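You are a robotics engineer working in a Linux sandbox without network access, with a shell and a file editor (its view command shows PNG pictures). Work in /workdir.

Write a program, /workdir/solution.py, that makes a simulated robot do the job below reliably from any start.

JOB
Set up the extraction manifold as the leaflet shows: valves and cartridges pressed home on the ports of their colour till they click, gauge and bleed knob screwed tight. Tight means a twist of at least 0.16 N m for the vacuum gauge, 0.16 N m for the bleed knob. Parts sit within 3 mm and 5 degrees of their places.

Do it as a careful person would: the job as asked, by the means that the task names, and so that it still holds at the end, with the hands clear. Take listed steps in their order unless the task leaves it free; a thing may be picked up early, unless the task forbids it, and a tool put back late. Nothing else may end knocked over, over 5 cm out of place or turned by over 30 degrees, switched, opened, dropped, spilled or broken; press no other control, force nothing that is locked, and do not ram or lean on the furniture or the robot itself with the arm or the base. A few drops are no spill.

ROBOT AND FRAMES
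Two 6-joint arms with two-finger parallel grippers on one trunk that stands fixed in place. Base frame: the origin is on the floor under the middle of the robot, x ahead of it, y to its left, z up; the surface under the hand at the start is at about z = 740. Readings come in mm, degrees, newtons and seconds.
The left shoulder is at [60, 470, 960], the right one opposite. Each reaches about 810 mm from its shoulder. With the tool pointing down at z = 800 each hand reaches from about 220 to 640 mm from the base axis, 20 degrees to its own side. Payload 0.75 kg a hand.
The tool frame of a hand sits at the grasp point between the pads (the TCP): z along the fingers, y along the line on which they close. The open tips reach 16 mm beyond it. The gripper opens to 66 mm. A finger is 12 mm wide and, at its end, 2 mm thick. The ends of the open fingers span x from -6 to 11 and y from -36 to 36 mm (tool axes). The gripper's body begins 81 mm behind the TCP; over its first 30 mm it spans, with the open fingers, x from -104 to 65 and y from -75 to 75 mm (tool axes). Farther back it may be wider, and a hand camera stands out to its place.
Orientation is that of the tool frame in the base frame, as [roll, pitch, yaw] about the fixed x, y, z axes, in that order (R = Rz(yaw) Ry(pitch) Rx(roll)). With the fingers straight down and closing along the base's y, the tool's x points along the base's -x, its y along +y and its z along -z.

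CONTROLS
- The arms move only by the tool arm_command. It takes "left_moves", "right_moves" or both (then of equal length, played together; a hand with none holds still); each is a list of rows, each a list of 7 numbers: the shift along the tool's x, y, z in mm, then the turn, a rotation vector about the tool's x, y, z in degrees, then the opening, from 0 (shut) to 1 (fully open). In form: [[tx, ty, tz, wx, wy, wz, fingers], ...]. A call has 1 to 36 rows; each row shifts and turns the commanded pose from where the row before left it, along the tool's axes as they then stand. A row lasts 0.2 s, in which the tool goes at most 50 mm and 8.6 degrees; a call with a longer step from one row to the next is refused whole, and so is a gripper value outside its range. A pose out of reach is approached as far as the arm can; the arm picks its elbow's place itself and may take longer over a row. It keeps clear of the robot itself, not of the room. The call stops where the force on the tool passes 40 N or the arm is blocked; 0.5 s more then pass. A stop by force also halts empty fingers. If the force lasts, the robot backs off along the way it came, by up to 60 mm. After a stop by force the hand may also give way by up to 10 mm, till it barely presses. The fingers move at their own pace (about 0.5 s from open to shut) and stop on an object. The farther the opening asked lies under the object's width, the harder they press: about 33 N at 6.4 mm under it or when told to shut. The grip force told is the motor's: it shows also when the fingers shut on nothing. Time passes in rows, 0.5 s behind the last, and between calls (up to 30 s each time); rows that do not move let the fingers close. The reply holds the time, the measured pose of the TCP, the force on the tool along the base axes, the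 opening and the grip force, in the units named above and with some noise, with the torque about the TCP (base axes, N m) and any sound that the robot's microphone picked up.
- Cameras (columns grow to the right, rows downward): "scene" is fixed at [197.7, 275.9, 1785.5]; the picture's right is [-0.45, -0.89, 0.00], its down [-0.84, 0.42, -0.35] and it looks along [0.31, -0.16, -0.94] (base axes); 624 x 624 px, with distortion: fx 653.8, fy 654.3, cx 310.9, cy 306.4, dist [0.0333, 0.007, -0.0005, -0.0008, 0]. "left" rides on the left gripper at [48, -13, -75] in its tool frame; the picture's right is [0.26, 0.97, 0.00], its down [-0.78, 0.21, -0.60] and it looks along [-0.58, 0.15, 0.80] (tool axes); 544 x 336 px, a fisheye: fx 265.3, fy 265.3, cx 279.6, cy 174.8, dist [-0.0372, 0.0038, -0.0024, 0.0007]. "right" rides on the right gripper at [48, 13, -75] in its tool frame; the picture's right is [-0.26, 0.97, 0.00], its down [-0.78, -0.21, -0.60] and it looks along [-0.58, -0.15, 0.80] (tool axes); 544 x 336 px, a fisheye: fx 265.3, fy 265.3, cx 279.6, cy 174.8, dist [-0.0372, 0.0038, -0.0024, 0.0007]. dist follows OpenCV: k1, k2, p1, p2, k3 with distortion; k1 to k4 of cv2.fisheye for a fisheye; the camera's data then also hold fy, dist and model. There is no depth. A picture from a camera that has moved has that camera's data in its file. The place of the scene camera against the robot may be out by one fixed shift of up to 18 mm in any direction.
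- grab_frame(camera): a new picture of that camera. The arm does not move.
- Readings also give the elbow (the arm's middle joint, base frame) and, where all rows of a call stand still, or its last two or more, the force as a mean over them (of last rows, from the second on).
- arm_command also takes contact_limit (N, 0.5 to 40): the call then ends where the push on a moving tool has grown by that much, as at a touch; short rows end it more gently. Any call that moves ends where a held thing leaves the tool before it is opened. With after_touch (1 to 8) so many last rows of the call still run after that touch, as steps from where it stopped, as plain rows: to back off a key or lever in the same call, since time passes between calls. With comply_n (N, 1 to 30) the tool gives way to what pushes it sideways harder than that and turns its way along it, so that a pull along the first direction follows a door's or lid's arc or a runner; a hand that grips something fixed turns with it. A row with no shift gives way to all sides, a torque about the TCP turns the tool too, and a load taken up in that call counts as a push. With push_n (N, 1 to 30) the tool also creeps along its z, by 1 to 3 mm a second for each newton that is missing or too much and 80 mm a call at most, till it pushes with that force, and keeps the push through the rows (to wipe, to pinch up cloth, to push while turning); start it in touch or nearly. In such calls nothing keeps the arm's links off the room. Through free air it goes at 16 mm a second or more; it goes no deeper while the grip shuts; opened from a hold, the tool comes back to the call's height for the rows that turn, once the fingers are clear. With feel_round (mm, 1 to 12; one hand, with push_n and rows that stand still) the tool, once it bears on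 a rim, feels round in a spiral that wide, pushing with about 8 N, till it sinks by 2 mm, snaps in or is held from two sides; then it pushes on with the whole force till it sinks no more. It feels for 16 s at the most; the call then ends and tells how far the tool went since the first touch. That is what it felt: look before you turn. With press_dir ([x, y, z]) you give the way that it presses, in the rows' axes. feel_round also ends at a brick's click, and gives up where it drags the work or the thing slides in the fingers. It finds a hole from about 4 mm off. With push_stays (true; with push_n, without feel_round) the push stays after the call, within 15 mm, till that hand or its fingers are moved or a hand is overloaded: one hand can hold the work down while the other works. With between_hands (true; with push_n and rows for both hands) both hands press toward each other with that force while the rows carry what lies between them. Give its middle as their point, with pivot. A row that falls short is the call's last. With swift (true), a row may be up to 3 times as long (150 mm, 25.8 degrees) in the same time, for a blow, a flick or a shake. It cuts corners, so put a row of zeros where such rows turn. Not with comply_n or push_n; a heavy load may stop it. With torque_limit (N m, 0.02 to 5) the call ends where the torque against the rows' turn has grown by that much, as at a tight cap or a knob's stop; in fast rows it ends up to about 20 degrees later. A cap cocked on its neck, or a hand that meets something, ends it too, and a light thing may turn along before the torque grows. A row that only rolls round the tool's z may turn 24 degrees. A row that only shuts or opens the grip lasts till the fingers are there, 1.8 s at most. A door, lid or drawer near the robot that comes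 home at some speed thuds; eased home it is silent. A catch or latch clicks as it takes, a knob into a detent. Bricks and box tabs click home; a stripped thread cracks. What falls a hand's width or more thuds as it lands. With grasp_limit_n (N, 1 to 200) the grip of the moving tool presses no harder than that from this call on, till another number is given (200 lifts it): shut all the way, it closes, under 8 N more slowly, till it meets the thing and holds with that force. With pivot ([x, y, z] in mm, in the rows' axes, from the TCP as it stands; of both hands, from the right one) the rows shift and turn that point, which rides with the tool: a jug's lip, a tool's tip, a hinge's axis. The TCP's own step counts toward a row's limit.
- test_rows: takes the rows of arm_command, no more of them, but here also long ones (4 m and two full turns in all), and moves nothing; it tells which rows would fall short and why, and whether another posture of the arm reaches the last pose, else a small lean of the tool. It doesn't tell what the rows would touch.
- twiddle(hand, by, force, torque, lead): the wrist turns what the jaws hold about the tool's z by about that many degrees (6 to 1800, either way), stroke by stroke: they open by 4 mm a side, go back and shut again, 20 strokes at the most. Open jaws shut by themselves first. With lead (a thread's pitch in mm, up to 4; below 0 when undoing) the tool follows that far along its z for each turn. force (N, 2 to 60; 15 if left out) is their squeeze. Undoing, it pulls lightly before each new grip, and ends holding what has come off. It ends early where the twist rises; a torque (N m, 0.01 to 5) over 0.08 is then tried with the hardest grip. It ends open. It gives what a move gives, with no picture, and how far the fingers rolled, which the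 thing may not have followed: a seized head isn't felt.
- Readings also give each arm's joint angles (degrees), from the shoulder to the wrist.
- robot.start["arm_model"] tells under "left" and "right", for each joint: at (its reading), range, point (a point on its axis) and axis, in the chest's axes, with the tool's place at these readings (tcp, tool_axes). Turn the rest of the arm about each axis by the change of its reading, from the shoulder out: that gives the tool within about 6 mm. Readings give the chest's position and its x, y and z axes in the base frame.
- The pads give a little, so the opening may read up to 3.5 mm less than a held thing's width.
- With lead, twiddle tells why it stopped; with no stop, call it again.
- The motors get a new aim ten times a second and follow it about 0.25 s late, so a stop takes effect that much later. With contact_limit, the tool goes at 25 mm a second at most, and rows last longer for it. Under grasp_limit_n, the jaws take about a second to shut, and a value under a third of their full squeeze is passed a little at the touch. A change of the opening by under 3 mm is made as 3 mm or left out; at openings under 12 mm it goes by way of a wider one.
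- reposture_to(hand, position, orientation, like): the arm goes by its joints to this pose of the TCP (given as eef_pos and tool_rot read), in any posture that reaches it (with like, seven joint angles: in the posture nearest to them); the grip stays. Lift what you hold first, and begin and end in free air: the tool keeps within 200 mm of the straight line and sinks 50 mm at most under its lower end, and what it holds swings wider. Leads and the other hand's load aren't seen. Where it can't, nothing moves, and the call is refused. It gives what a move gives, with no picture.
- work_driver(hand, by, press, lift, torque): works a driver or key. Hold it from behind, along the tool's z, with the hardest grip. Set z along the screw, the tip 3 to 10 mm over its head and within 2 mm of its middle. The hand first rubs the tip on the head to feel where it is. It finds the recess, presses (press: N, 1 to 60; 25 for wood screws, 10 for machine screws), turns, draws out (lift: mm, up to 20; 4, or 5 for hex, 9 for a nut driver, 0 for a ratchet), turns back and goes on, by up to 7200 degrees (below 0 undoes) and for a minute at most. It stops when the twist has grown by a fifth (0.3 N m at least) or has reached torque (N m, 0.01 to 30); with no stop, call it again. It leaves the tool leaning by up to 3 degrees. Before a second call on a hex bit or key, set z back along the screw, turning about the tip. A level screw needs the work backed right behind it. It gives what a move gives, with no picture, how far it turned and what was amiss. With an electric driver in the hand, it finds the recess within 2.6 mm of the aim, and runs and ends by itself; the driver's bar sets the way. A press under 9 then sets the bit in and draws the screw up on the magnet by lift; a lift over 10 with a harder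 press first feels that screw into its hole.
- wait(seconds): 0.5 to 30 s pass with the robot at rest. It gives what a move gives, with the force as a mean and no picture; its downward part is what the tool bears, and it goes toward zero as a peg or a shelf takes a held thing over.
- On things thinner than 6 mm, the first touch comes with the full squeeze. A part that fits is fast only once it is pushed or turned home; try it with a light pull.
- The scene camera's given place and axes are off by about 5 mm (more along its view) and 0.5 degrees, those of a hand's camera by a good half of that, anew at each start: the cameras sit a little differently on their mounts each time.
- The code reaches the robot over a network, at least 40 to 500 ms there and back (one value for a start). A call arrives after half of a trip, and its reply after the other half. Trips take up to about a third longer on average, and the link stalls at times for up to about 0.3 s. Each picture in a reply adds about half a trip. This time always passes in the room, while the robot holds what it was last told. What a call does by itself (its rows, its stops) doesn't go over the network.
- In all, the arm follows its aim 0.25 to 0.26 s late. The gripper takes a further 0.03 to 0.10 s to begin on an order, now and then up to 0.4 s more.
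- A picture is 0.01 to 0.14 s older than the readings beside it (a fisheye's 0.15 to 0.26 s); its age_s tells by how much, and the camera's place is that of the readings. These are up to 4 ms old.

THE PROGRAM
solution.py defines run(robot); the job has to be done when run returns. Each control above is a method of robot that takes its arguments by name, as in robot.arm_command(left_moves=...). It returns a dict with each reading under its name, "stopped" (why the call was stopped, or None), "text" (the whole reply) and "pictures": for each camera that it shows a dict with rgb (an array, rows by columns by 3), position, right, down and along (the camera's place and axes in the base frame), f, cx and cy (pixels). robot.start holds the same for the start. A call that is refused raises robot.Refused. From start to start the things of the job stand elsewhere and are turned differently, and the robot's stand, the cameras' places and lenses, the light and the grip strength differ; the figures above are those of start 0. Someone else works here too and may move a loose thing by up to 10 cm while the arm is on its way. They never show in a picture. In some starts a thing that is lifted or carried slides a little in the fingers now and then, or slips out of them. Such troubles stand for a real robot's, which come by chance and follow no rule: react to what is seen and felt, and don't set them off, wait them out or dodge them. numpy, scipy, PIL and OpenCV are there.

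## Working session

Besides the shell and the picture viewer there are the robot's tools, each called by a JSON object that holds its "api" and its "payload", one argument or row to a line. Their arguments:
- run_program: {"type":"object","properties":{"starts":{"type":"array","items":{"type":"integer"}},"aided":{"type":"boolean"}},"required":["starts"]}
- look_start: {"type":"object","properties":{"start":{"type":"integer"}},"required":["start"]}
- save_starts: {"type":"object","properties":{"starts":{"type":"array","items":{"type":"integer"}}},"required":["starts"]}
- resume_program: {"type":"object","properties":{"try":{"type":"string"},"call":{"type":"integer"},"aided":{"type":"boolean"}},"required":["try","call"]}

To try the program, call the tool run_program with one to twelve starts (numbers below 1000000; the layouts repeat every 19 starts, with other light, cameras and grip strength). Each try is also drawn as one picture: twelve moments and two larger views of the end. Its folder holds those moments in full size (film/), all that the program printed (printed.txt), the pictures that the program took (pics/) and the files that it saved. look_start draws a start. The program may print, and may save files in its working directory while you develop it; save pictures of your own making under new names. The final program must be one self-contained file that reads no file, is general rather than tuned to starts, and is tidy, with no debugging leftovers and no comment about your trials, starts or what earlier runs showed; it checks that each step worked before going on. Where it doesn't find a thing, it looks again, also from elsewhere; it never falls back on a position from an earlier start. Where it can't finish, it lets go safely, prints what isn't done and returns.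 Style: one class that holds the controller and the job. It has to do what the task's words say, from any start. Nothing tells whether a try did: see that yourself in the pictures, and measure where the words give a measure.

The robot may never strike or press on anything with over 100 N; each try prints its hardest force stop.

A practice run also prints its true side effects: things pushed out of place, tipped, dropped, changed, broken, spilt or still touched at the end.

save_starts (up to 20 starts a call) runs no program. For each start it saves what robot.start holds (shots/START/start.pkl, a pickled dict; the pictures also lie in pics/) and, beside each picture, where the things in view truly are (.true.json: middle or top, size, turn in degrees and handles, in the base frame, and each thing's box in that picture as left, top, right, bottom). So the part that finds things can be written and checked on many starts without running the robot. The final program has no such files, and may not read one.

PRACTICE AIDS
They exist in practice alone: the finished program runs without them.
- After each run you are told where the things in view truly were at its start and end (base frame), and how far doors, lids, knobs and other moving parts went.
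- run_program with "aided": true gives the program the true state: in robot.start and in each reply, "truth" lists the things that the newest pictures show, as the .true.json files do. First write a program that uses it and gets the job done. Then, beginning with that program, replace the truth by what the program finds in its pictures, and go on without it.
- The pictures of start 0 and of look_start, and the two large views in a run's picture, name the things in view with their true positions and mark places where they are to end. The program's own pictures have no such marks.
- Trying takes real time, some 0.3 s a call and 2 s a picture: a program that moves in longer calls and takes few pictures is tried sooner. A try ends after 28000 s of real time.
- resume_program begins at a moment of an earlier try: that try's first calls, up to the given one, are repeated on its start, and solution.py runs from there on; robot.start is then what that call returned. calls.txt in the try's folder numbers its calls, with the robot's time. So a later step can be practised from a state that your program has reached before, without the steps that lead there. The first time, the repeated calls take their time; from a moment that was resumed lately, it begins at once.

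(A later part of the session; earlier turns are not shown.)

{"api": "run_program", "payload": {
  "starts": [312,313,314,315,316,317,318,319,320,321,322,323]
}}

```text
start 312: the program ran to its end; ended at 1994 s after 928 calls; force stops 0; side effects: none; picture: runs/051_start312/film.png
truly, at the start (base frame, mm): vial rack middle [491.0, 376.0, 781.0], turned -76.0 degrees; amber vial middle [605.0, 410.0, 782.0], turned -94.0 degrees; amber vial middle [602.0, 365.0, 782.0], turned -94.0 degrees; amber vial middle [599.0, 319.0, 782.0], turned -94.0 degrees; amber vial middle [597.0, 273.0, 782.0], turned -94.0 degrees; manifold lid middle [755.0, 334.0, 760.0], turned -94.0 degrees; flow valve middle [441.0, -301.0, 765.0], turned -66.0 degrees; flow valve middle [403.0, -217.0, 764.0], turned -66.0 degrees; flow valve middle [460.0, -342.0, 765.0], turned -66.0 degrees; flow valve middle [422.0, -259.0, 764.0], turned -66.0 degrees; extraction cartridge middle [467.0, -238.0, 786.0], turned -66.0 degrees; extraction cartridge middle [505.0, -322.0, 787.0], turned -66.0 degrees; extraction cartridge middle [448.0, -196.0, 786.0], turned -66.0 degrees; extraction cartridge middle [486.0, -280.0, 786.0], turned -66.0 degrees; vacuum gauge middle [598.0, -237.0, 757.0], turned -98.0 degrees; bleed knob middle [582.0, -331.0, 750.0], turned -69.0 degrees
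truly, at the end (base frame, mm): vial rack middle [537.0, 68.0, 792.0], turned -90.0 degrees; amber vial middle [537.0, -7.0, 792.0], turned -146.0 degrees; manifold lid middle [536.0, 69.0, 858.0], turned -90.0 degrees; flow valve middle [536.0, 144.0, 862.0], turned 35.0 degrees; flow valve middle [536.0, 104.0, 862.0], turned -38.0 degrees; flow valve middle [537.0, 34.0, 863.0], turned -66.0 degrees; flow valve middle [537.0, -6.0, 862.0], turned -21.0 degrees; extraction cartridge middle [536.0, 144.0, 907.0], turned 69.0 degrees; extraction cartridge middle [536.0, 104.0, 907.0], turned -50.0 degrees; extraction cartridge middle [536.0, 33.0, 908.0], turned -32.0 degrees; extraction cartridge middle [536.0, -7.0, 907.0], turned -11.0 degrees; vacuum gauge middle [568.0, -74.0, 807.0], turned -114.0 degrees; bleed knob middle [502.0, -75.0, 800.0], turned -69.0 degrees
Done: finding the parts.
Trouble: the rack is not where it was.
Trouble: the rack slipped out of the fingers.
Done: rack into the tank.
Done: vial 1 into the rack.
Done: vial 2 into the rack.
Done: vial 3 into the rack.
Done: vial 4 into the rack.
Done: knob screwed tight.
Done: gauge screwed tight.
Done: lid onto the tank.
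Done: yellow valve pressed home.
Done: red valve pressed home.
Done: green valve pressed home.
Done: blue valve pressed home.
Done: yellow cartridge pressed home.
Done: red cartridge pressed home.
Done: green cartridge pressed home.
Done: blue cartridge pressed home.
The manifold is set up.

start 313: the program ran to its end; ended at 1986 s after 901 calls; force stops 0; side effects: none; picture: runs/051_start313/film.png
truly, at the start (base frame, mm): vial rack middle [459.0, 331.0, 781.0], turned -81.0 degrees; amber vial middle [622.0, 314.0, 782.0], turned -89.0 degrees; amber vial middle [622.0, 268.0, 782.0], turned -89.0 degrees; amber vial middle [623.0, 222.0, 782.0], turned -89.0 degrees; amber vial middle [624.0, 176.0, 782.0], turned -89.0 degrees; manifold lid middle [738.0, 356.0, 760.0], turned -81.0 degrees; flow valve middle [391.0, -257.0, 764.0], turned -76.0 degrees; flow valve middle [368.0, -168.0, 764.0], turned -76.0 degrees; flow valve middle [402.0, -302.0, 764.0], turned -76.0 degrees; flow valve middle [380.0, -213.0, 764.0], turned -76.0 degrees; extraction cartridge middle [428.0, -200.0, 786.0], turned -76.0 degrees; extraction cartridge middle [451.0, -289.0, 786.0], turned -76.0 degrees; extraction cartridge middle [417.0, -156.0, 786.0], turned -76.0 degrees; extraction cartridge middle [439.0, -245.0, 786.0], turned -76.0 degrees; vacuum gauge middle [645.0, -214.0, 757.0], turned -123.0 degrees; bleed knob middle [543.0, -252.0, 750.0], turned -110.0 degrees
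truly, at the end (base frame, mm): vial rack middle [536.0, 70.0, 792.0], turned -90.0 degrees; manifold lid middle [536.0, 69.0, 858.0], turned -90.0 degrees; flow valve middle [536.0, 144.0, 862.0], turned -70.0 degrees; flow valve middle [536.0, 104.0, 862.0], turned -22.0 degrees; flow valve middle [536.0, 34.0, 862.0], turned -87.0 degrees; flow valve middle [537.0, -6.0, 862.0], turned -102.0 degrees; extraction cartridge middle [536.0, 144.0, 907.0], turned -6.0 degrees; extraction cartridge middle [536.0, 104.0, 907.0], turned -95.0 degrees; extraction cartridge middle [536.0, 34.0, 906.0], turned -45.0 degrees; extraction cartridge middle [536.0, -6.0, 906.0], turned -90.0 degrees; vacuum gauge middle [569.0, -74.0, 807.0], turned -102.0 degrees; bleed knob middle [503.0, -75.0, 800.0], turned -119.0 degrees
Done: finding the parts.
Done: rack into the tank.
Done: vial 1 into the rack.
Done: vial 2 into the rack.
Done: vial 3 into the rack.
Done: vial 4 into the rack.
Done: knob screwed tight.
Done: gauge screwed tight.
Done: lid onto the tank.
Done: yellow valve pressed home.
Done: red valve pressed home.
Done: green valve pressed home.
Done: blue valve pressed home.
Done: yellow cartridge pressed home.
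Done: red cartridge pressed home.
Done: green cartridge pressed home.
Done: blue cartridge pressed home.
The manifold is set up.

start 314: the program ran to its end; ended at 2006 s after 898 calls; force stops 0; side effects: none; picture: runs/051_start314/film.png
truly, at the start (base frame, mm): vial rack middle [414.0, 263.0, 781.0], turned -89.0 degrees; amber vial middle [578.0, 453.0, 782.0], turned -77.0 degrees; amber vial middle [588.0, 409.0, 782.0], turned -77.0 degrees; amber vial middle [599.0, 364.0, 782.0], turned -77.0 degrees; amber vial middle [609.0, 319.0, 782.0], turned -77.0 degrees; manifold lid middle [721.0, 366.0, 760.0], turned -96.0 degrees; flow valve middle [408.0, -257.0, 764.0], turned -122.0 degrees; flow valve middle [457.0, -180.0, 764.0], turned -122.0 degrees; flow valve middle [383.0, -296.0, 764.0], turned -122.0 degrees; flow valve middle [432.0, -218.0, 764.0], turned -122.0 degrees; extraction cartridge middle [475.0, -245.0, 786.0], turned -122.0 degrees; extraction cartridge middle [425.0, -323.0, 787.0], turned -122.0 degrees; extraction cartridge middle [499.0, -206.0, 786.0], turned -122.0 degrees; extraction cartridge middle [450.0, -284.0, 787.0], turned -122.0 degrees; vacuum gauge middle [592.0, -191.0, 757.0], turned -115.0 degrees; bleed knob middle [729.0, -299.0, 750.0], turned -113.0 degrees
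truly, at the end (base frame, mm): vial rack middle [539.0, 71.0, 792.0], turned -89.0 degrees; amber vial middle [540.0, -5.0, 792.0], turned 174.0 degrees; manifold lid middle [538.0, 70.0, 858.0], turned -89.0 degrees; flow valve middle [536.0, 145.0, 862.0], turned -36.0 degrees; flow valve middle [537.0, 105.0, 863.0], turned -71.0 degrees; flow valve middle [538.0, 35.0, 862.0], turned -73.0 degrees; flow valve middle [539.0, -5.0, 862.0], turned -82.0 degrees; extraction cartridge middle [536.0, 145.0, 907.0], turned -23.0 degrees; extraction cartridge middle [537.0, 105.0, 907.0], turned -48.0 degrees; extraction cartridge middle [538.0, 35.0, 906.0], turned -82.0 degrees; extraction cartridge middle [538.0, -5.0, 907.0], turned -132.0 degrees; vacuum gauge middle [572.0, -73.0, 807.0], turned -124.0 degrees; bleed knob middle [506.0, -74.0, 800.0], turned -109.0 degrees
Done: finding the parts.
Done: rack into the tank.
Done: vial 1 into the rack.
Done: vial 2 into the rack.
Done: vial 3 into the rack.
Done: vial 4 into the rack.
Done: knob screwed tight.
Done: gauge screwed tight.
Done: lid onto the tank.
Done: yellow valve pressed home.
Done: red valve pressed home.
Done: green valve pressed home.
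Done: blue valve pressed home.
Done: yellow cartridge pressed home.
Done: red cartridge pressed home.
Done: green cartridge pressed home.
Done: blue cartridge pressed home.
The manifold is set up.

start 315: the program ran to its end; ended at 1992 s after 898 calls; force stops 0; side effects: none; picture: runs/051_start315/film.png
truly, at the start (base frame, mm): vial rack middle [367.0, 318.0, 781.0], turned -61.0 degrees; amber vial middle [599.0, 404.0, 782.0], turned -125.0 degrees; amber vial middle [573.0, 367.0, 782.0], turned -125.0 degrees; amber vial middle [547.0, 329.0, 782.0], turned -125.0 degrees; amber vial middle [520.0, 291.0, 782.0], turned -125.0 degrees; manifold lid middle [765.0, 328.0, 760.0], turned -91.0 degrees; flow valve middle [476.0, -311.0, 765.0], turned -87.0 degrees; flow valve middle [471.0, -219.0, 764.0], turned -87.0 degrees; flow valve middle [478.0, -357.0, 765.0], turned -87.0 degrees; flow valve middle [473.0, -265.0, 764.0], turned -87.0 degrees; extraction cartridge middle [523.0, -262.0, 786.0], turned -87.0 degrees; extraction cartridge middle [528.0, -354.0, 787.0], turned -87.0 degrees; extraction cartridge middle [521.0, -216.0, 786.0], turned -87.0 degrees; extraction cartridge middle [526.0, -308.0, 787.0], turned -87.0 degrees; vacuum gauge middle [631.0, -67.0, 757.0], turned -84.0 degrees; bleed knob middle [676.0, -256.0, 750.0], turned -124.0 degrees
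truly, at the end (base frame, mm): vial rack middle [533.0, 72.0, 792.0], turned -90.0 degrees; amber vial middle [533.0, -4.0, 792.0], turned -175.0 degrees; manifold lid middle [534.0, 69.0, 858.0], turned -90.0 degrees; flow valve middle [534.0, 144.0, 862.0], turned -10.0 degrees; flow valve middle [534.0, 104.0, 863.0], turned -18.0 degrees; flow valve middle [534.0, 34.0, 862.0], turned -91.0 degrees; flow valve middle [533.0, -6.0, 863.0], turned -40.0 degrees; extraction cartridge middle [534.0, 144.0, 907.0], turned -60.0 degrees; extraction cartridge middle [534.0, 104.0, 907.0], turned -87.0 degrees; extraction cartridge middle [534.0, 34.0, 906.0], turned -40.0 degrees; extraction cartridge middle [534.0, -5.0, 907.0], turned -31.0 degrees; vacuum gauge middle [566.0, -74.0, 807.0], turned -88.0 degrees; bleed knob middle [500.0, -74.0, 800.0], turned -162.0 degrees
Done: finding the parts.
Done: rack into the tank.
Done: vial 1 into the rack.
Done: vial 2 into the rack.
Done: vial 3 into the rack.
Done: vial 4 into the rack.
Done: knob screwed tight.
Done: gauge screwed tight.
Done: lid onto the tank.
Done: yellow valve pressed home.
Done: red valve pressed home.
Done: green valve pressed home.
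Done: blue valve pressed home.
Done: yellow cartridge pressed home.
Done: red cartridge pressed home.
Done: green cartridge pressed home.
Done: blue cartridge pressed home.
The manifold is set up.

start 316: the program ran to its end; ended at 2234 s after 911 calls; force stops 1, the hardest at 40 N; side effects: none; picture: runs/051_start316/film.png
truly, at the start (base frame, mm): vial rack middle [391.0, 277.0, 781.0], turned -92.0 degrees; amber vial middle [502.0, 415.0, 782.0], turned -80.0 degrees; amber vial middle [510.0, 370.0, 782.0], turned -80.0 degrees; amber vial middle [518.0, 324.0, 782.0], turned -80.0 degrees; amber vial middle [527.0, 279.0, 782.0], turned -80.0 degrees; manifold lid middle [704.0, 368.0, 760.0], turned -79.0 degrees; flow valve middle [360.0, -230.0, 764.0], turned -93.0 degrees; flow valve middle [365.0, -138.0, 764.0], turned -93.0 degrees; flow valve middle [357.0, -276.0, 764.0], turned -93.0 degrees; flow valve middle [362.0, -184.0, 764.0], turned -93.0 degrees; extraction cartridge middle [412.0, -186.0, 786.0], turned -93.0 degrees; extraction cartridge middle [407.0, -278.0, 786.0], turned -93.0 degrees; extraction cartridge middle [415.0, -141.0, 786.0], turned -93.0 degrees; extraction cartridge middle [409.0, -232.0, 786.0], turned -93.0 degrees; vacuum gauge middle [584.0, -165.0, 757.0], turned -100.0 degrees; bleed knob middle [685.0, -216.0, 750.0], turned -121.0 degrees
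truly, at the end (base frame, mm): vial rack middle [535.0, 69.0, 792.0], turned -91.0 degrees; manifold lid middle [534.0, 70.0, 858.0], turned -90.0 degrees; flow valve middle [535.0, 145.0, 863.0], turned -27.0 degrees; flow valve middle [534.0, 105.0, 862.0], turned -69.0 degrees; flow valve middle [534.0, 35.0, 862.0], turned -122.0 degrees; flow valve middle [534.0, -5.0, 862.0], turned -57.0 degrees; extraction cartridge middle [535.0, 146.0, 907.0], turned -53.0 degrees; extraction cartridge middle [534.0, 105.0, 907.0], turned -20.0 degrees; extraction cartridge middle [534.0, 36.0, 907.0], turned -59.0 degrees; extraction cartridge middle [534.0, -5.0, 906.0], turned -54.0 degrees; vacuum gauge middle [565.0, -74.0, 807.0], turned -99.0 degrees; bleed knob middle [499.0, -74.0, 800.0], turned -130.0 degrees
Done: finding the parts.
Done: rack into the tank.
Done: vial 1 into the rack.
Done: vial 2 into the rack.
Done: vial 3 into the rack.
Done: vial 4 into the rack.
Done: knob screwed tight.
Done: gauge screwed tight.
Done: lid onto the tank.
Done: yellow valve pressed home.
Done: red valve pressed home.
Done: green valve pressed home.
Done: blue valve pressed home.
Done: yellow cartridge pressed home.
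Done: red cartridge pressed home.
Done: green cartridge pressed home.
Done: blue cartridge pressed home.
The manifold is set up.

start 317: the program ran to its end; ended at 2056 s after 905 calls; force stops 0; side effects: none; picture: runs/051_start317/film.png
truly, at the start (base frame, mm): vial rack middle [420.0, 325.0, 781.0], turned -91.0 degrees; amber vial middle [543.0, 419.0, 782.0], turned -106.0 degrees; amber vial middle [530.0, 374.0, 782.0], turned -106.0 degrees; amber vial middle [517.0, 330.0, 782.0], turned -106.0 degrees; amber vial middle [504.0, 286.0, 782.0], turned -106.0 degrees; manifold lid middle [718.0, 353.0, 760.0], turned -104.0 degrees; flow valve middle [478.0, -260.0, 764.0], turned -69.0 degrees; flow valve middle [445.0, -175.0, 764.0], turned -69.0 degrees; flow valve middle [495.0, -303.0, 764.0], turned -69.0 degrees; flow valve middle [462.0, -218.0, 764.0], turned -69.0 degrees; extraction cartridge middle [508.0, -200.0, 786.0], turned -69.0 degrees; extraction cartridge middle [541.0, -285.0, 786.0], turned -69.0 degrees; extraction cartridge middle [492.0, -157.0, 786.0], turned -69.0 degrees; extraction cartridge middle [525.0, -242.0, 786.0], turned -69.0 degrees; vacuum gauge middle [649.0, -231.0, 757.0], turned -69.0 degrees; bleed knob middle [617.0, -292.0, 750.0], turned -107.0 degrees
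truly, at the end (base frame, mm): vial rack middle [531.0, 66.0, 792.0], turned -94.0 degrees; manifold lid middle [531.0, 66.0, 858.0], turned -94.0 degrees; flow valve middle [536.0, 140.0, 863.0], turned -67.0 degrees; flow valve middle [533.0, 100.0, 862.0], turned -75.0 degrees; flow valve middle [528.0, 31.0, 862.0], turned -19.0 degrees; flow valve middle [525.0, -9.0, 862.0], turned -24.0 degrees; extraction cartridge middle [536.0, 141.0, 907.0], turned -24.0 degrees; extraction cartridge middle [533.0, 100.0, 907.0], turned -74.0 degrees; extraction cartridge middle [528.0, 31.0, 906.0], turned -34.0 degrees; extraction cartridge middle [525.0, -9.0, 906.0], turned -80.0 degrees; vacuum gauge middle [551.0, -80.0, 807.0], turned -52.0 degrees; bleed knob middle [486.0, -76.0, 800.0], turned -163.0 degrees
Done: finding the parts.
Done: rack into the tank.
Done: vial 1 into the rack.
Done: vial 2 into the rack.
Done: vial 3 into the rack.
Done: vial 4 into the rack.
Trouble: the knob is not seen on its stud.
Done: knob screwed tight.
Done: gauge screwed tight.
Done: lid onto the tank.
Done: yellow valve pressed home.
Done: red valve pressed home.
Done: green valve pressed home.
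Done: blue valve pressed home.
Done: yellow cartridge pressed home.
Done: red cartridge pressed home.
Done: green cartridge pressed home.
Done: blue cartridge pressed home.
The manifold is set up.

start 318: the program ran to its end; ended at 2162 s after 934 calls; force stops 0; side effects: none; picture: runs/051_start318/film.png
truly, at the start (base frame, mm): vial rack middle [458.0, 348.0, 781.0], turned -96.0 degrees; amber vial middle [555.0, 406.0, 782.0], turned -80.0 degrees; amber vial middle [563.0, 360.0, 782.0], turned -80.0 degrees; amber vial middle [570.0, 315.0, 782.0], turned -80.0 degrees; amber vial middle [578.0, 269.0, 782.0], turned -80.0 degrees; manifold lid middle [755.0, 362.0, 760.0], turned -115.0 degrees; flow valve middle [424.0, -254.0, 764.0], turned -128.0 degrees; flow valve middle [480.0, -181.0, 764.0], turned -128.0 degrees; flow valve middle [396.0, -291.0, 764.0], turned -128.0 degrees; flow valve middle [452.0, -218.0, 764.0], turned -128.0 degrees; extraction cartridge middle [492.0, -248.0, 786.0], turned -128.0 degrees; extraction cartridge middle [436.0, -321.0, 787.0], turned -128.0 degrees; extraction cartridge middle [520.0, -212.0, 786.0], turned -128.0 degrees; extraction cartridge middle [464.0, -285.0, 787.0], turned -128.0 degrees; vacuum gauge middle [673.0, -213.0, 757.0], turned -101.0 degrees; bleed knob middle [677.0, -277.0, 750.0], turned -113.0 degrees
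truly, at the end (base frame, mm): vial rack middle [536.0, 68.0, 792.0], turned -89.0 degrees; manifold lid middle [535.0, 69.0, 858.0], turned -89.0 degrees; flow valve middle [535.0, 144.0, 862.0], turned -36.0 degrees; flow valve middle [535.0, 104.0, 863.0], turned -36.0 degrees; flow valve middle [536.0, 34.0, 862.0], turned -78.0 degrees; flow valve middle [536.0, -6.0, 862.0], turned -87.0 degrees; extraction cartridge middle [535.0, 144.0, 907.0], turned -62.0 degrees; extraction cartridge middle [535.0, 104.0, 907.0], turned -136.0 degrees; extraction cartridge middle [535.0, 34.0, 907.0], turned -88.0 degrees; extraction cartridge middle [536.0, -6.0, 907.0], turned -77.0 degrees; vacuum gauge middle [568.0, -74.0, 807.0], turned -86.0 degrees; bleed knob middle [502.0, -74.0, 800.0], turned -93.0 degrees
Done: finding the parts.
Trouble: the rack is not where it was.
Done: rack into the tank.
Done: vial 1 into the rack.
Done: vial 2 into the rack.
Done: vial 3 into the rack.
Done: vial 4 into the rack.
Done: knob screwed tight.
Done: gauge screwed tight.
Done: lid onto the tank.
Done: yellow valve pressed home.
Done: red valve pressed home.
Done: green valve pressed home.
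Done: blue valve pressed home.
Done: yellow cartridge pressed home.
Done: red cartridge pressed home.
Done: green cartridge pressed home.
Done: blue cartridge pressed home.
The manifold is set up.

start 319: the program ran to its end; ended at 2055 s after 882 calls; force stops 0; side effects: none; picture: runs/051_start319/film.png
truly, at the start (base frame, mm): vial rack middle [408.0, 285.0, 781.0], turned -93.0 degrees; amber vial middle [607.0, 411.0, 782.0], turned -92.0 degrees; amber vial middle [606.0, 365.0, 782.0], turned -92.0 degrees; amber vial middle [605.0, 319.0, 782.0], turned -92.0 degrees; amber vial middle [603.0, 273.0, 782.0], turned -92.0 degrees; manifold lid middle [742.0, 355.0, 760.0], turned -69.0 degrees; flow valve middle [354.0, -171.0, 764.0], turned -109.0 degrees; flow valve middle [384.0, -84.0, 764.0], turned -109.0 degrees; flow valve middle [340.0, -215.0, 764.0], turned -109.0 degrees; flow valve middle [369.0, -128.0, 764.0], turned -109.0 degrees; extraction cartridge middle [416.0, -144.0, 786.0], turned -109.0 degrees; extraction cartridge middle [387.0, -231.0, 786.0], turned -109.0 degrees; extraction cartridge middle [431.0, -100.0, 786.0], turned -109.0 degrees; extraction cartridge middle [402.0, -187.0, 786.0], turned -109.0 degrees; vacuum gauge middle [581.0, -171.0, 757.0], turned -121.0 degrees; bleed knob middle [507.0, -266.0, 750.0], turned -74.0 degrees
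truly, at the end (base frame, mm): vial rack middle [534.0, 70.0, 792.0], turned -90.0 degrees; manifold lid middle [536.0, 71.0, 858.0], turned -90.0 degrees; flow valve middle [536.0, 146.0, 862.0], turned -68.0 degrees; flow valve middle [536.0, 106.0, 863.0], turned -38.0 degrees; flow valve middle [536.0, 36.0, 862.0], turned -133.0 degrees; flow valve middle [535.0, -4.0, 862.0], turned -79.0 degrees; extraction cartridge middle [536.0, 146.0, 907.0], turned -29.0 degrees; extraction cartridge middle [536.0, 106.0, 907.0], turned -138.0 degrees; extraction cartridge middle [535.0, 35.0, 907.0], turned -83.0 degrees; extraction cartridge middle [535.0, -5.0, 906.0], turned -74.0 degrees; vacuum gauge middle [566.0, -74.0, 807.0], turned -106.0 degrees; bleed knob middle [500.0, -74.0, 800.0], turned -54.0 degrees
Done: finding the parts.
Done: rack into the tank.
Done: vial 1 into the rack.
Done: vial 2 into the rack.
Done: vial 3 into the rack.
Done: vial 4 into the rack.
Done: knob screwed tight.
Done: gauge screwed tight.
Done: lid onto the tank.
Done: yellow valve pressed home.
Done: red valve pressed home.
Done: green valve pressed home.
Done: blue valve pressed home.
Done: yellow cartridge pressed home.
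Done: red cartridge pressed home.
Done: green cartridge pressed home.
Done: blue cartridge pressed home.
The manifold is set up.

start 320: the program ran to its end; ended at 2471 s after 924 calls; force stops 0; side effects: none; picture: runs/051_start320/film.png
truly, at the start (base frame, mm): vial rack middle [405.0, 221.0, 781.0], turned -105.0 degrees; amber vial middle [573.0, 462.0, 782.0], turned -98.0 degrees; amber vial middle [567.0, 416.0, 782.0], turned -98.0 degrees; amber vial middle [561.0, 371.0, 782.0], turned -98.0 degrees; amber vial middle [555.0, 325.0, 782.0], turned -98.0 degrees; manifold lid middle [724.0, 373.0, 760.0], turned -90.0 degrees; flow valve middle [383.0, -235.0, 764.0], turned -121.0 degrees; flow valve middle [430.0, -156.0, 764.0], turned -121.0 degrees; flow valve middle [360.0, -274.0, 764.0], turned -121.0 degrees; flow valve middle [407.0, -195.0, 764.0], turned -121.0 degrees; extraction cartridge middle [450.0, -221.0, 786.0], turned -121.0 degrees; extraction cartridge middle [403.0, -300.0, 786.0], turned -121.0 degrees; extraction cartridge middle [473.0, -181.0, 786.0], turned -121.0 degrees; extraction cartridge middle [426.0, -260.0, 786.0], turned -121.0 degrees; vacuum gauge middle [592.0, -219.0, 757.0], turned -123.0 degrees; bleed knob middle [678.0, -296.0, 750.0], turned -93.0 degrees
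truly, at the end (base frame, mm): vial rack middle [537.0, 68.0, 792.0], turned -90.0 degrees; manifold lid middle [536.0, 68.0, 858.0], turned -90.0 degrees; flow valve middle [536.0, 143.0, 862.0], turned -33.0 degrees; flow valve middle [536.0, 103.0, 862.0], turned -68.0 degrees; flow valve middle [536.0, 33.0, 862.0], turned -75.0 degrees; flow valve middle [537.0, -7.0, 862.0], turned -81.0 degrees; extraction cartridge middle [536.0, 144.0, 907.0], turned -57.0 degrees; extraction cartridge middle [536.0, 103.0, 907.0], turned -103.0 degrees; extraction cartridge middle [536.0, 34.0, 907.0], turned -85.0 degrees; extraction cartridge middle [537.0, -7.0, 906.0], turned -76.0 degrees; vacuum gauge middle [568.0, -74.0, 807.0], turned -103.0 degrees; bleed knob middle [502.0, -75.0, 800.0], turned -65.0 degrees
Done: finding the parts.
Done: rack into the tank.
Done: vial 1 into the rack.
Done: vial 2 into the rack.
Done: vial 3 into the rack.
Done: vial 4 into the rack.
Done: knob screwed tight.
Done: gauge screwed tight.
Trouble: the lid slipped out of the fingers.
Done: lid onto the tank.
Done: yellow valve pressed home.
Done: red valve pressed home.
Done: green valve pressed home.
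Done: blue valve pressed home.
Done: yellow cartridge pressed home.
Done: red cartridge pressed home.
Done: green cartridge pressed home.
Done: blue cartridge pressed home.
The manifold is set up.

start 321: the program ran to its end; ended at 2030 s after 913 calls; force stops 0; side effects: none; picture: runs/051_start321/film.png
truly, at the start (base frame, mm): vial rack middle [453.0, 356.0, 781.0], turned -113.0 degrees; amber vial middle [602.0, 379.0, 782.0], turned -97.0 degrees; amber vial middle [597.0, 334.0, 782.0], turned -97.0 degrees; amber vial middle [592.0, 288.0, 782.0], turned -97.0 degrees; amber vial middle [586.0, 242.0, 782.0], turned -97.0 degrees; manifold lid middle [743.0, 361.0, 760.0], turned -78.0 degrees; flow valve middle [370.0, -237.0, 764.0], turned -103.0 degrees; flow valve middle [391.0, -147.0, 764.0], turned -103.0 degrees; flow valve middle [360.0, -282.0, 764.0], turned -103.0 degrees; flow valve middle [380.0, -192.0, 764.0], turned -103.0 degrees; extraction cartridge middle [429.0, -204.0, 786.0], turned -103.0 degrees; extraction cartridge middle [408.0, -293.0, 786.0], turned -103.0 degrees; extraction cartridge middle [439.0, -159.0, 786.0], turned -103.0 degrees; extraction cartridge middle [419.0, -248.0, 786.0], turned -103.0 degrees; vacuum gauge middle [574.0, -220.0, 757.0], turned -67.0 degrees; bleed knob middle [719.0, -284.0, 750.0], turned -118.0 degrees
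truly, at the end (base frame, mm): vial rack middle [539.0, 71.0, 792.0], turned -90.0 degrees; amber vial middle [540.0, -4.0, 792.0], turned -116.0 degrees; manifold lid middle [538.0, 72.0, 858.0], turned -90.0 degrees; flow valve middle [538.0, 147.0, 862.0], turned -77.0 degrees; flow valve middle [538.0, 107.0, 863.0], turned -73.0 degrees; flow valve middle [538.0, 37.0, 862.0], turned -48.0 degrees; flow valve middle [538.0, -3.0, 862.0], turned -68.0 degrees; extraction cartridge middle [538.0, 147.0, 907.0], turned -63.0 degrees; extraction cartridge middle [538.0, 107.0, 907.0], turned -119.0 degrees; extraction cartridge middle [538.0, 37.0, 906.0], turned -68.0 degrees; extraction cartridge middle [537.0, -3.0, 906.0], turned -118.0 degrees; vacuum gauge middle [571.0, -72.0, 807.0], turned -67.0 degrees; bleed knob middle [505.0, -73.0, 800.0], turned -107.0 degrees
Done: finding the parts.
Done: rack into the tank.
Done: vial 1 into the rack.
Done: vial 2 into the rack.
Done: vial 3 into the rack.
Done: vial 4 into the rack.
Done: knob screwed tight.
Done: gauge screwed tight.
Done: lid onto the tank.
Done: yellow valve pressed home.
Done: red valve pressed home.
Done: green valve pressed home.
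Done: blue valve pressed home.
Done: yellow cartridge pressed home.
Done: red cartridge pressed home.
Done: green cartridge pressed home.
Done: blue cartridge pressed home.
The manifold is set up.

start 322: the program ran to its end; ended at 2422 s after 909 calls; force stops 0; side effects: none; picture: runs/051_start322/film.png
truly, at the start (base frame, mm): vial rack middle [371.0, 279.0, 781.0], turned -102.0 degrees; amber vial middle [561.0, 411.0, 782.0], turned -124.0 degrees; amber vial middle [535.0, 373.0, 782.0], turned -124.0 degrees; amber vial middle [510.0, 335.0, 782.0], turned -124.0 degrees; amber vial middle [484.0, 297.0, 782.0], turned -124.0 degrees; manifold lid middle [786.0, 338.0, 760.0], turned -90.0 degrees; flow valve middle [420.0, -269.0, 764.0], turned -78.0 degrees; flow valve middle [401.0, -179.0, 764.0], turned -78.0 degrees; flow valve middle [430.0, -314.0, 764.0], turned -78.0 degrees; flow valve middle [411.0, -224.0, 764.0], turned -78.0 degrees; extraction cartridge middle [460.0, -214.0, 786.0], turned -78.0 degrees; extraction cartridge middle [479.0, -303.0, 786.0], turned -78.0 degrees; extraction cartridge middle [450.0, -169.0, 786.0], turned -78.0 degrees; extraction cartridge middle [469.0, -259.0, 786.0], turned -78.0 degrees; vacuum gauge middle [554.0, -267.0, 757.0], turned -75.0 degrees; bleed knob middle [627.0, -283.0, 750.0], turned -93.0 degrees
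truly, at the end (base frame, mm): vial rack middle [537.0, 68.0, 792.0], turned -90.0 degrees; amber vial middle [538.0, -7.0, 792.0], turned -174.0 degrees; manifold lid middle [536.0, 70.0, 858.0], turned -90.0 degrees; flow valve middle [536.0, 145.0, 862.0], turned -1.0 degrees; flow valve middle [536.0, 105.0, 862.0], turned -112.0 degrees; flow valve middle [536.0, 35.0, 862.0], turned -29.0 degrees; flow valve middle [536.0, -5.0, 862.0], turned -37.0 degrees; extraction cartridge middle [536.0, 145.0, 907.0], turned -23.0 degrees; extraction cartridge middle [536.0, 105.0, 907.0], turned -56.0 degrees; extraction cartridge middle [536.0, 35.0, 906.0], turned -43.0 degrees; extraction cartridge middle [536.0, -5.0, 906.0], turned -87.0 degrees; vacuum gauge middle [567.0, -74.0, 807.0], turned -116.0 degrees; bleed knob middle [501.0, -74.0, 800.0], turned -82.0 degrees
Done: finding the parts.
Done: rack into the tank.
Done: vial 1 into the rack.
Done: vial 2 into the rack.
Done: vial 3 into the rack.
Done: vial 4 into the rack.
Done: knob screwed tight.
Trouble: the gauge is not where it was.
Done: gauge screwed tight.
Done: lid onto the tank.
Done: yellow valve pressed home.
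Done: red valve pressed home.
Done: green valve pressed home.
Done: blue valve pressed home.
Done: yellow cartridge pressed home.
Done: red cartridge pressed home.
Done: green cartridge pressed home.
Done: blue cartridge pressed home.
The manifold is set up.

start 323: the program ran to its end; ended at 2244 s after 905 calls; force stops 0; side effects: none; picture: runs/051_start323/film.png
truly, at the start (base frame, mm): vial rack middle [391.0, 324.0, 781.0], turned -103.0 degrees; amber vial middle [555.0, 358.0, 782.0], turned -115.0 degrees; amber vial middle [536.0, 316.0, 782.0], turned -115.0 degrees; amber vial middle [517.0, 275.0, 782.0], turned -115.0 degrees; amber vial middle [497.0, 233.0, 782.0], turned -115.0 degrees; manifold lid middle [739.0, 364.0, 760.0], turned -97.0 degrees; flow valve middle [463.0, -269.0, 764.0], turned -110.0 degrees; flow valve middle [495.0, -183.0, 764.0], turned -110.0 degrees; flow valve middle [447.0, -312.0, 764.0], turned -110.0 degrees; flow valve middle [479.0, -226.0, 764.0], turned -110.0 degrees; extraction cartridge middle [526.0, -243.0, 786.0], turned -110.0 degrees; extraction cartridge middle [494.0, -329.0, 787.0], turned -110.0 degrees; extraction cartridge middle [542.0, -200.0, 786.0], turned -110.0 degrees; extraction cartridge middle [510.0, -286.0, 787.0], turned -110.0 degrees; vacuum gauge middle [613.0, -227.0, 757.0], turned -79.0 degrees; bleed knob middle [661.0, -311.0, 750.0], turned -106.0 degrees
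truly, at the end (base frame, mm): vial rack middle [535.0, 68.0, 792.0], turned -90.0 degrees; manifold lid middle [535.0, 71.0, 858.0], turned -90.0 degrees; flow valve middle [535.0, 146.0, 862.0], turned -30.0 degrees; flow valve middle [535.0, 106.0, 862.0], turned -32.0 degrees; flow valve middle [534.0, 36.0, 863.0], turned -55.0 degrees; flow valve middle [534.0, -4.0, 862.0], turned -65.0 degrees; extraction cartridge middle [535.0, 146.0, 907.0], turned -56.0 degrees; extraction cartridge middle [535.0, 106.0, 907.0], turned -30.0 degrees; extraction cartridge middle [534.0, 35.0, 907.0], turned -70.0 degrees; extraction cartridge middle [535.0, -4.0, 907.0], turned -60.0 degrees; vacuum gauge middle [566.0, -75.0, 807.0], turned -104.0 degrees; bleed knob middle [500.0, -74.0, 800.0], turned -98.0 degrees
Done: finding the parts.
Done: rack into the tank.
Done: vial 1 into the rack.
Done: vial 2 into the rack.
Done: vial 3 into the rack.
Done: vial 4 into the rack.
Done: knob screwed tight.
Done: gauge screwed tight.
Done: lid onto the tank.
Done: yellow valve pressed home.
Done: red valve pressed home.
Done: green valve pressed home.
Done: blue valve pressed home.
Done: yellow cartridge pressed home.
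Done: red cartridge pressed home.
Done: green cartridge pressed home.
Done: blue cartridge pressed home.
The manifold is set up.
```

```bash
cd /workdir && cmp solution.py final_1.py && echo same; ls runs/051_start317 runs/051_start317/film; ls runs/051_start317/pics | wc -l; head -c 1500 runs/051_start317/calls.txt; echo; cat pr.py | head -40; echo ----; cat t112.py
```

```text
same
runs/051_start317:
calls.txt
film
film.png
pics
printed.txt
solution.py

runs/051_start317/film:
00_0s.png
01_82s.png
02_121s.png
03_201s.png
04_289s.png
05_458s.png
06_659s.png
07_978s.png
08_1152s.png
09_1425s.png
10_1669s.png
11_2056s.png
538
1 5.2 s arm_command
2 9.3 s arm_command
3 10.1 s arm_command
4 10.1 s grab_frame
5 11.3 s arm_command
6 11.4 s grab_frame
7 16.1 s arm_command
8 20.1 s arm_command
9 20.9 s arm_command
10 21.0 s grab_frame
11 22.2 s arm_command
12 22.2 s grab_frame
13 22.4 s grab_frame
14 55.5 s arm_command
15 55.6 s grab_frame
16 58.5 s arm_command
17 58.6 s grab_frame
18 62.9 s arm_command
19 66.9 s arm_command
20 77.2 s arm_command
21 77.3 s grab_frame
22 79.9 s arm_command
23 80.0 s grab_frame
24 82.2 s arm_command
25 82.2 s grab_frame
26 86.8 s arm_command
27 86.9 s grab_frame
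28 89.5 s arm_command
29 89.5 s grab_frame
30 92.0 s arm_command
31 92.1 s grab_frame
32 94.4 s arm_command
33 94.5 s grab_frame
34 96.0 s arm_command
35 97.4 s arm_command
36 98.8 s arm_command
37 100.0 s arm_command
38 100.9 s arm_command
39 101.0 s grab_frame
40 103.4 s arm_command
41 103.4 s grab_frame
42 108.9 s arm_command
43 108.9 s grab_frame
44 112.1 s arm_command
45 112.2 s grab_frame
46 114.6 s arm_command
47 114.7 s grab_frame
48 116.2 s arm_command
49 117.4 s arm_command
50 117.5 s grab_frame
51 121.4 s arm_command
52 124.2 s arm_command
53 126.2 s arm_command
54 128.0 s arm_command
55 129.5 s arm_command
56 130.3 s arm_command
57 133.3 s arm_command
58 135.7 s arm_command
59 135.8 s grab_frame
60 143.0 s arm_command
61 143.1 s grab_frame
62 145.9 s arm_command
63 146.0 s grab_frame
64 148.7 s arm_command
65 148.8 s grab_frame
66 151.5 s arm_command
67 151.5 s grab_frame
68 153.2 s arm_command
69 154.7
# python3 pr.py run a b [all] : printed lines between calls
import sys,re,glob
d=sorted(glob.glob(f'runs/{sys.argv[1]}*'),key=len)[0]; a,b=int(sys.argv[2]),int(sys.argv[3]); n=0; pat=sys.argv[4] if sys.argv[4:] else None
for l in open(d+'/printed.txt'):
    m=re.match(r'\s*\[(\d+)\]',l)
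    if m: n=int(m[1])
    if a<=n<=b and l.strip() and (pat is None or re.search(pat,l)):
        l=re.sub(r'\.0(?=[\], ])','',l.strip()); l=re.sub(r' +',' ',l).replace('[ ','[').replace(' ]',']').replace('[0. 0. 0.] [0. 0. 0.]','').replace('-0. ','0 ').replace('-0.]','0]').replace(' 0. ',' 0 ').replace('the commanded pose is now the measured one','').replace('est-true','e-t')
        print(l[:175])
----
# sheet: a late right-hand picture of each run of a batch (the first look at the last socket), beside the end view
import sys,glob,cv2,numpy as np
ims=[]
for d in sorted(glob.glob(f'runs/{sys.argv[1]}_start*')):
    P=sorted(glob.glob(d+'/pics/*right*.png')+glob.glob(d+'/pics/*right*.jpg'),key=lambda f:int(f.split('/')[-1].split('_')[0]))
    im=cv2.imread(P[-int(sys.argv[2])]); im=(255*(im/255.)**.75).astype(np.uint8)[:, 60:500]; im=np.ascontiguousarray(im); cv2.putText(im,d[-3:],(4,18),0,.6,(0,255,255),2); ims.append(im)
ims+=[0*ims[0]]*(-len(ims)%3)
cv2.imwrite('v/a.png',np.vstack([np.hstack(ims[i:i+3]) for i in range(0,len(ims),3)]))
```

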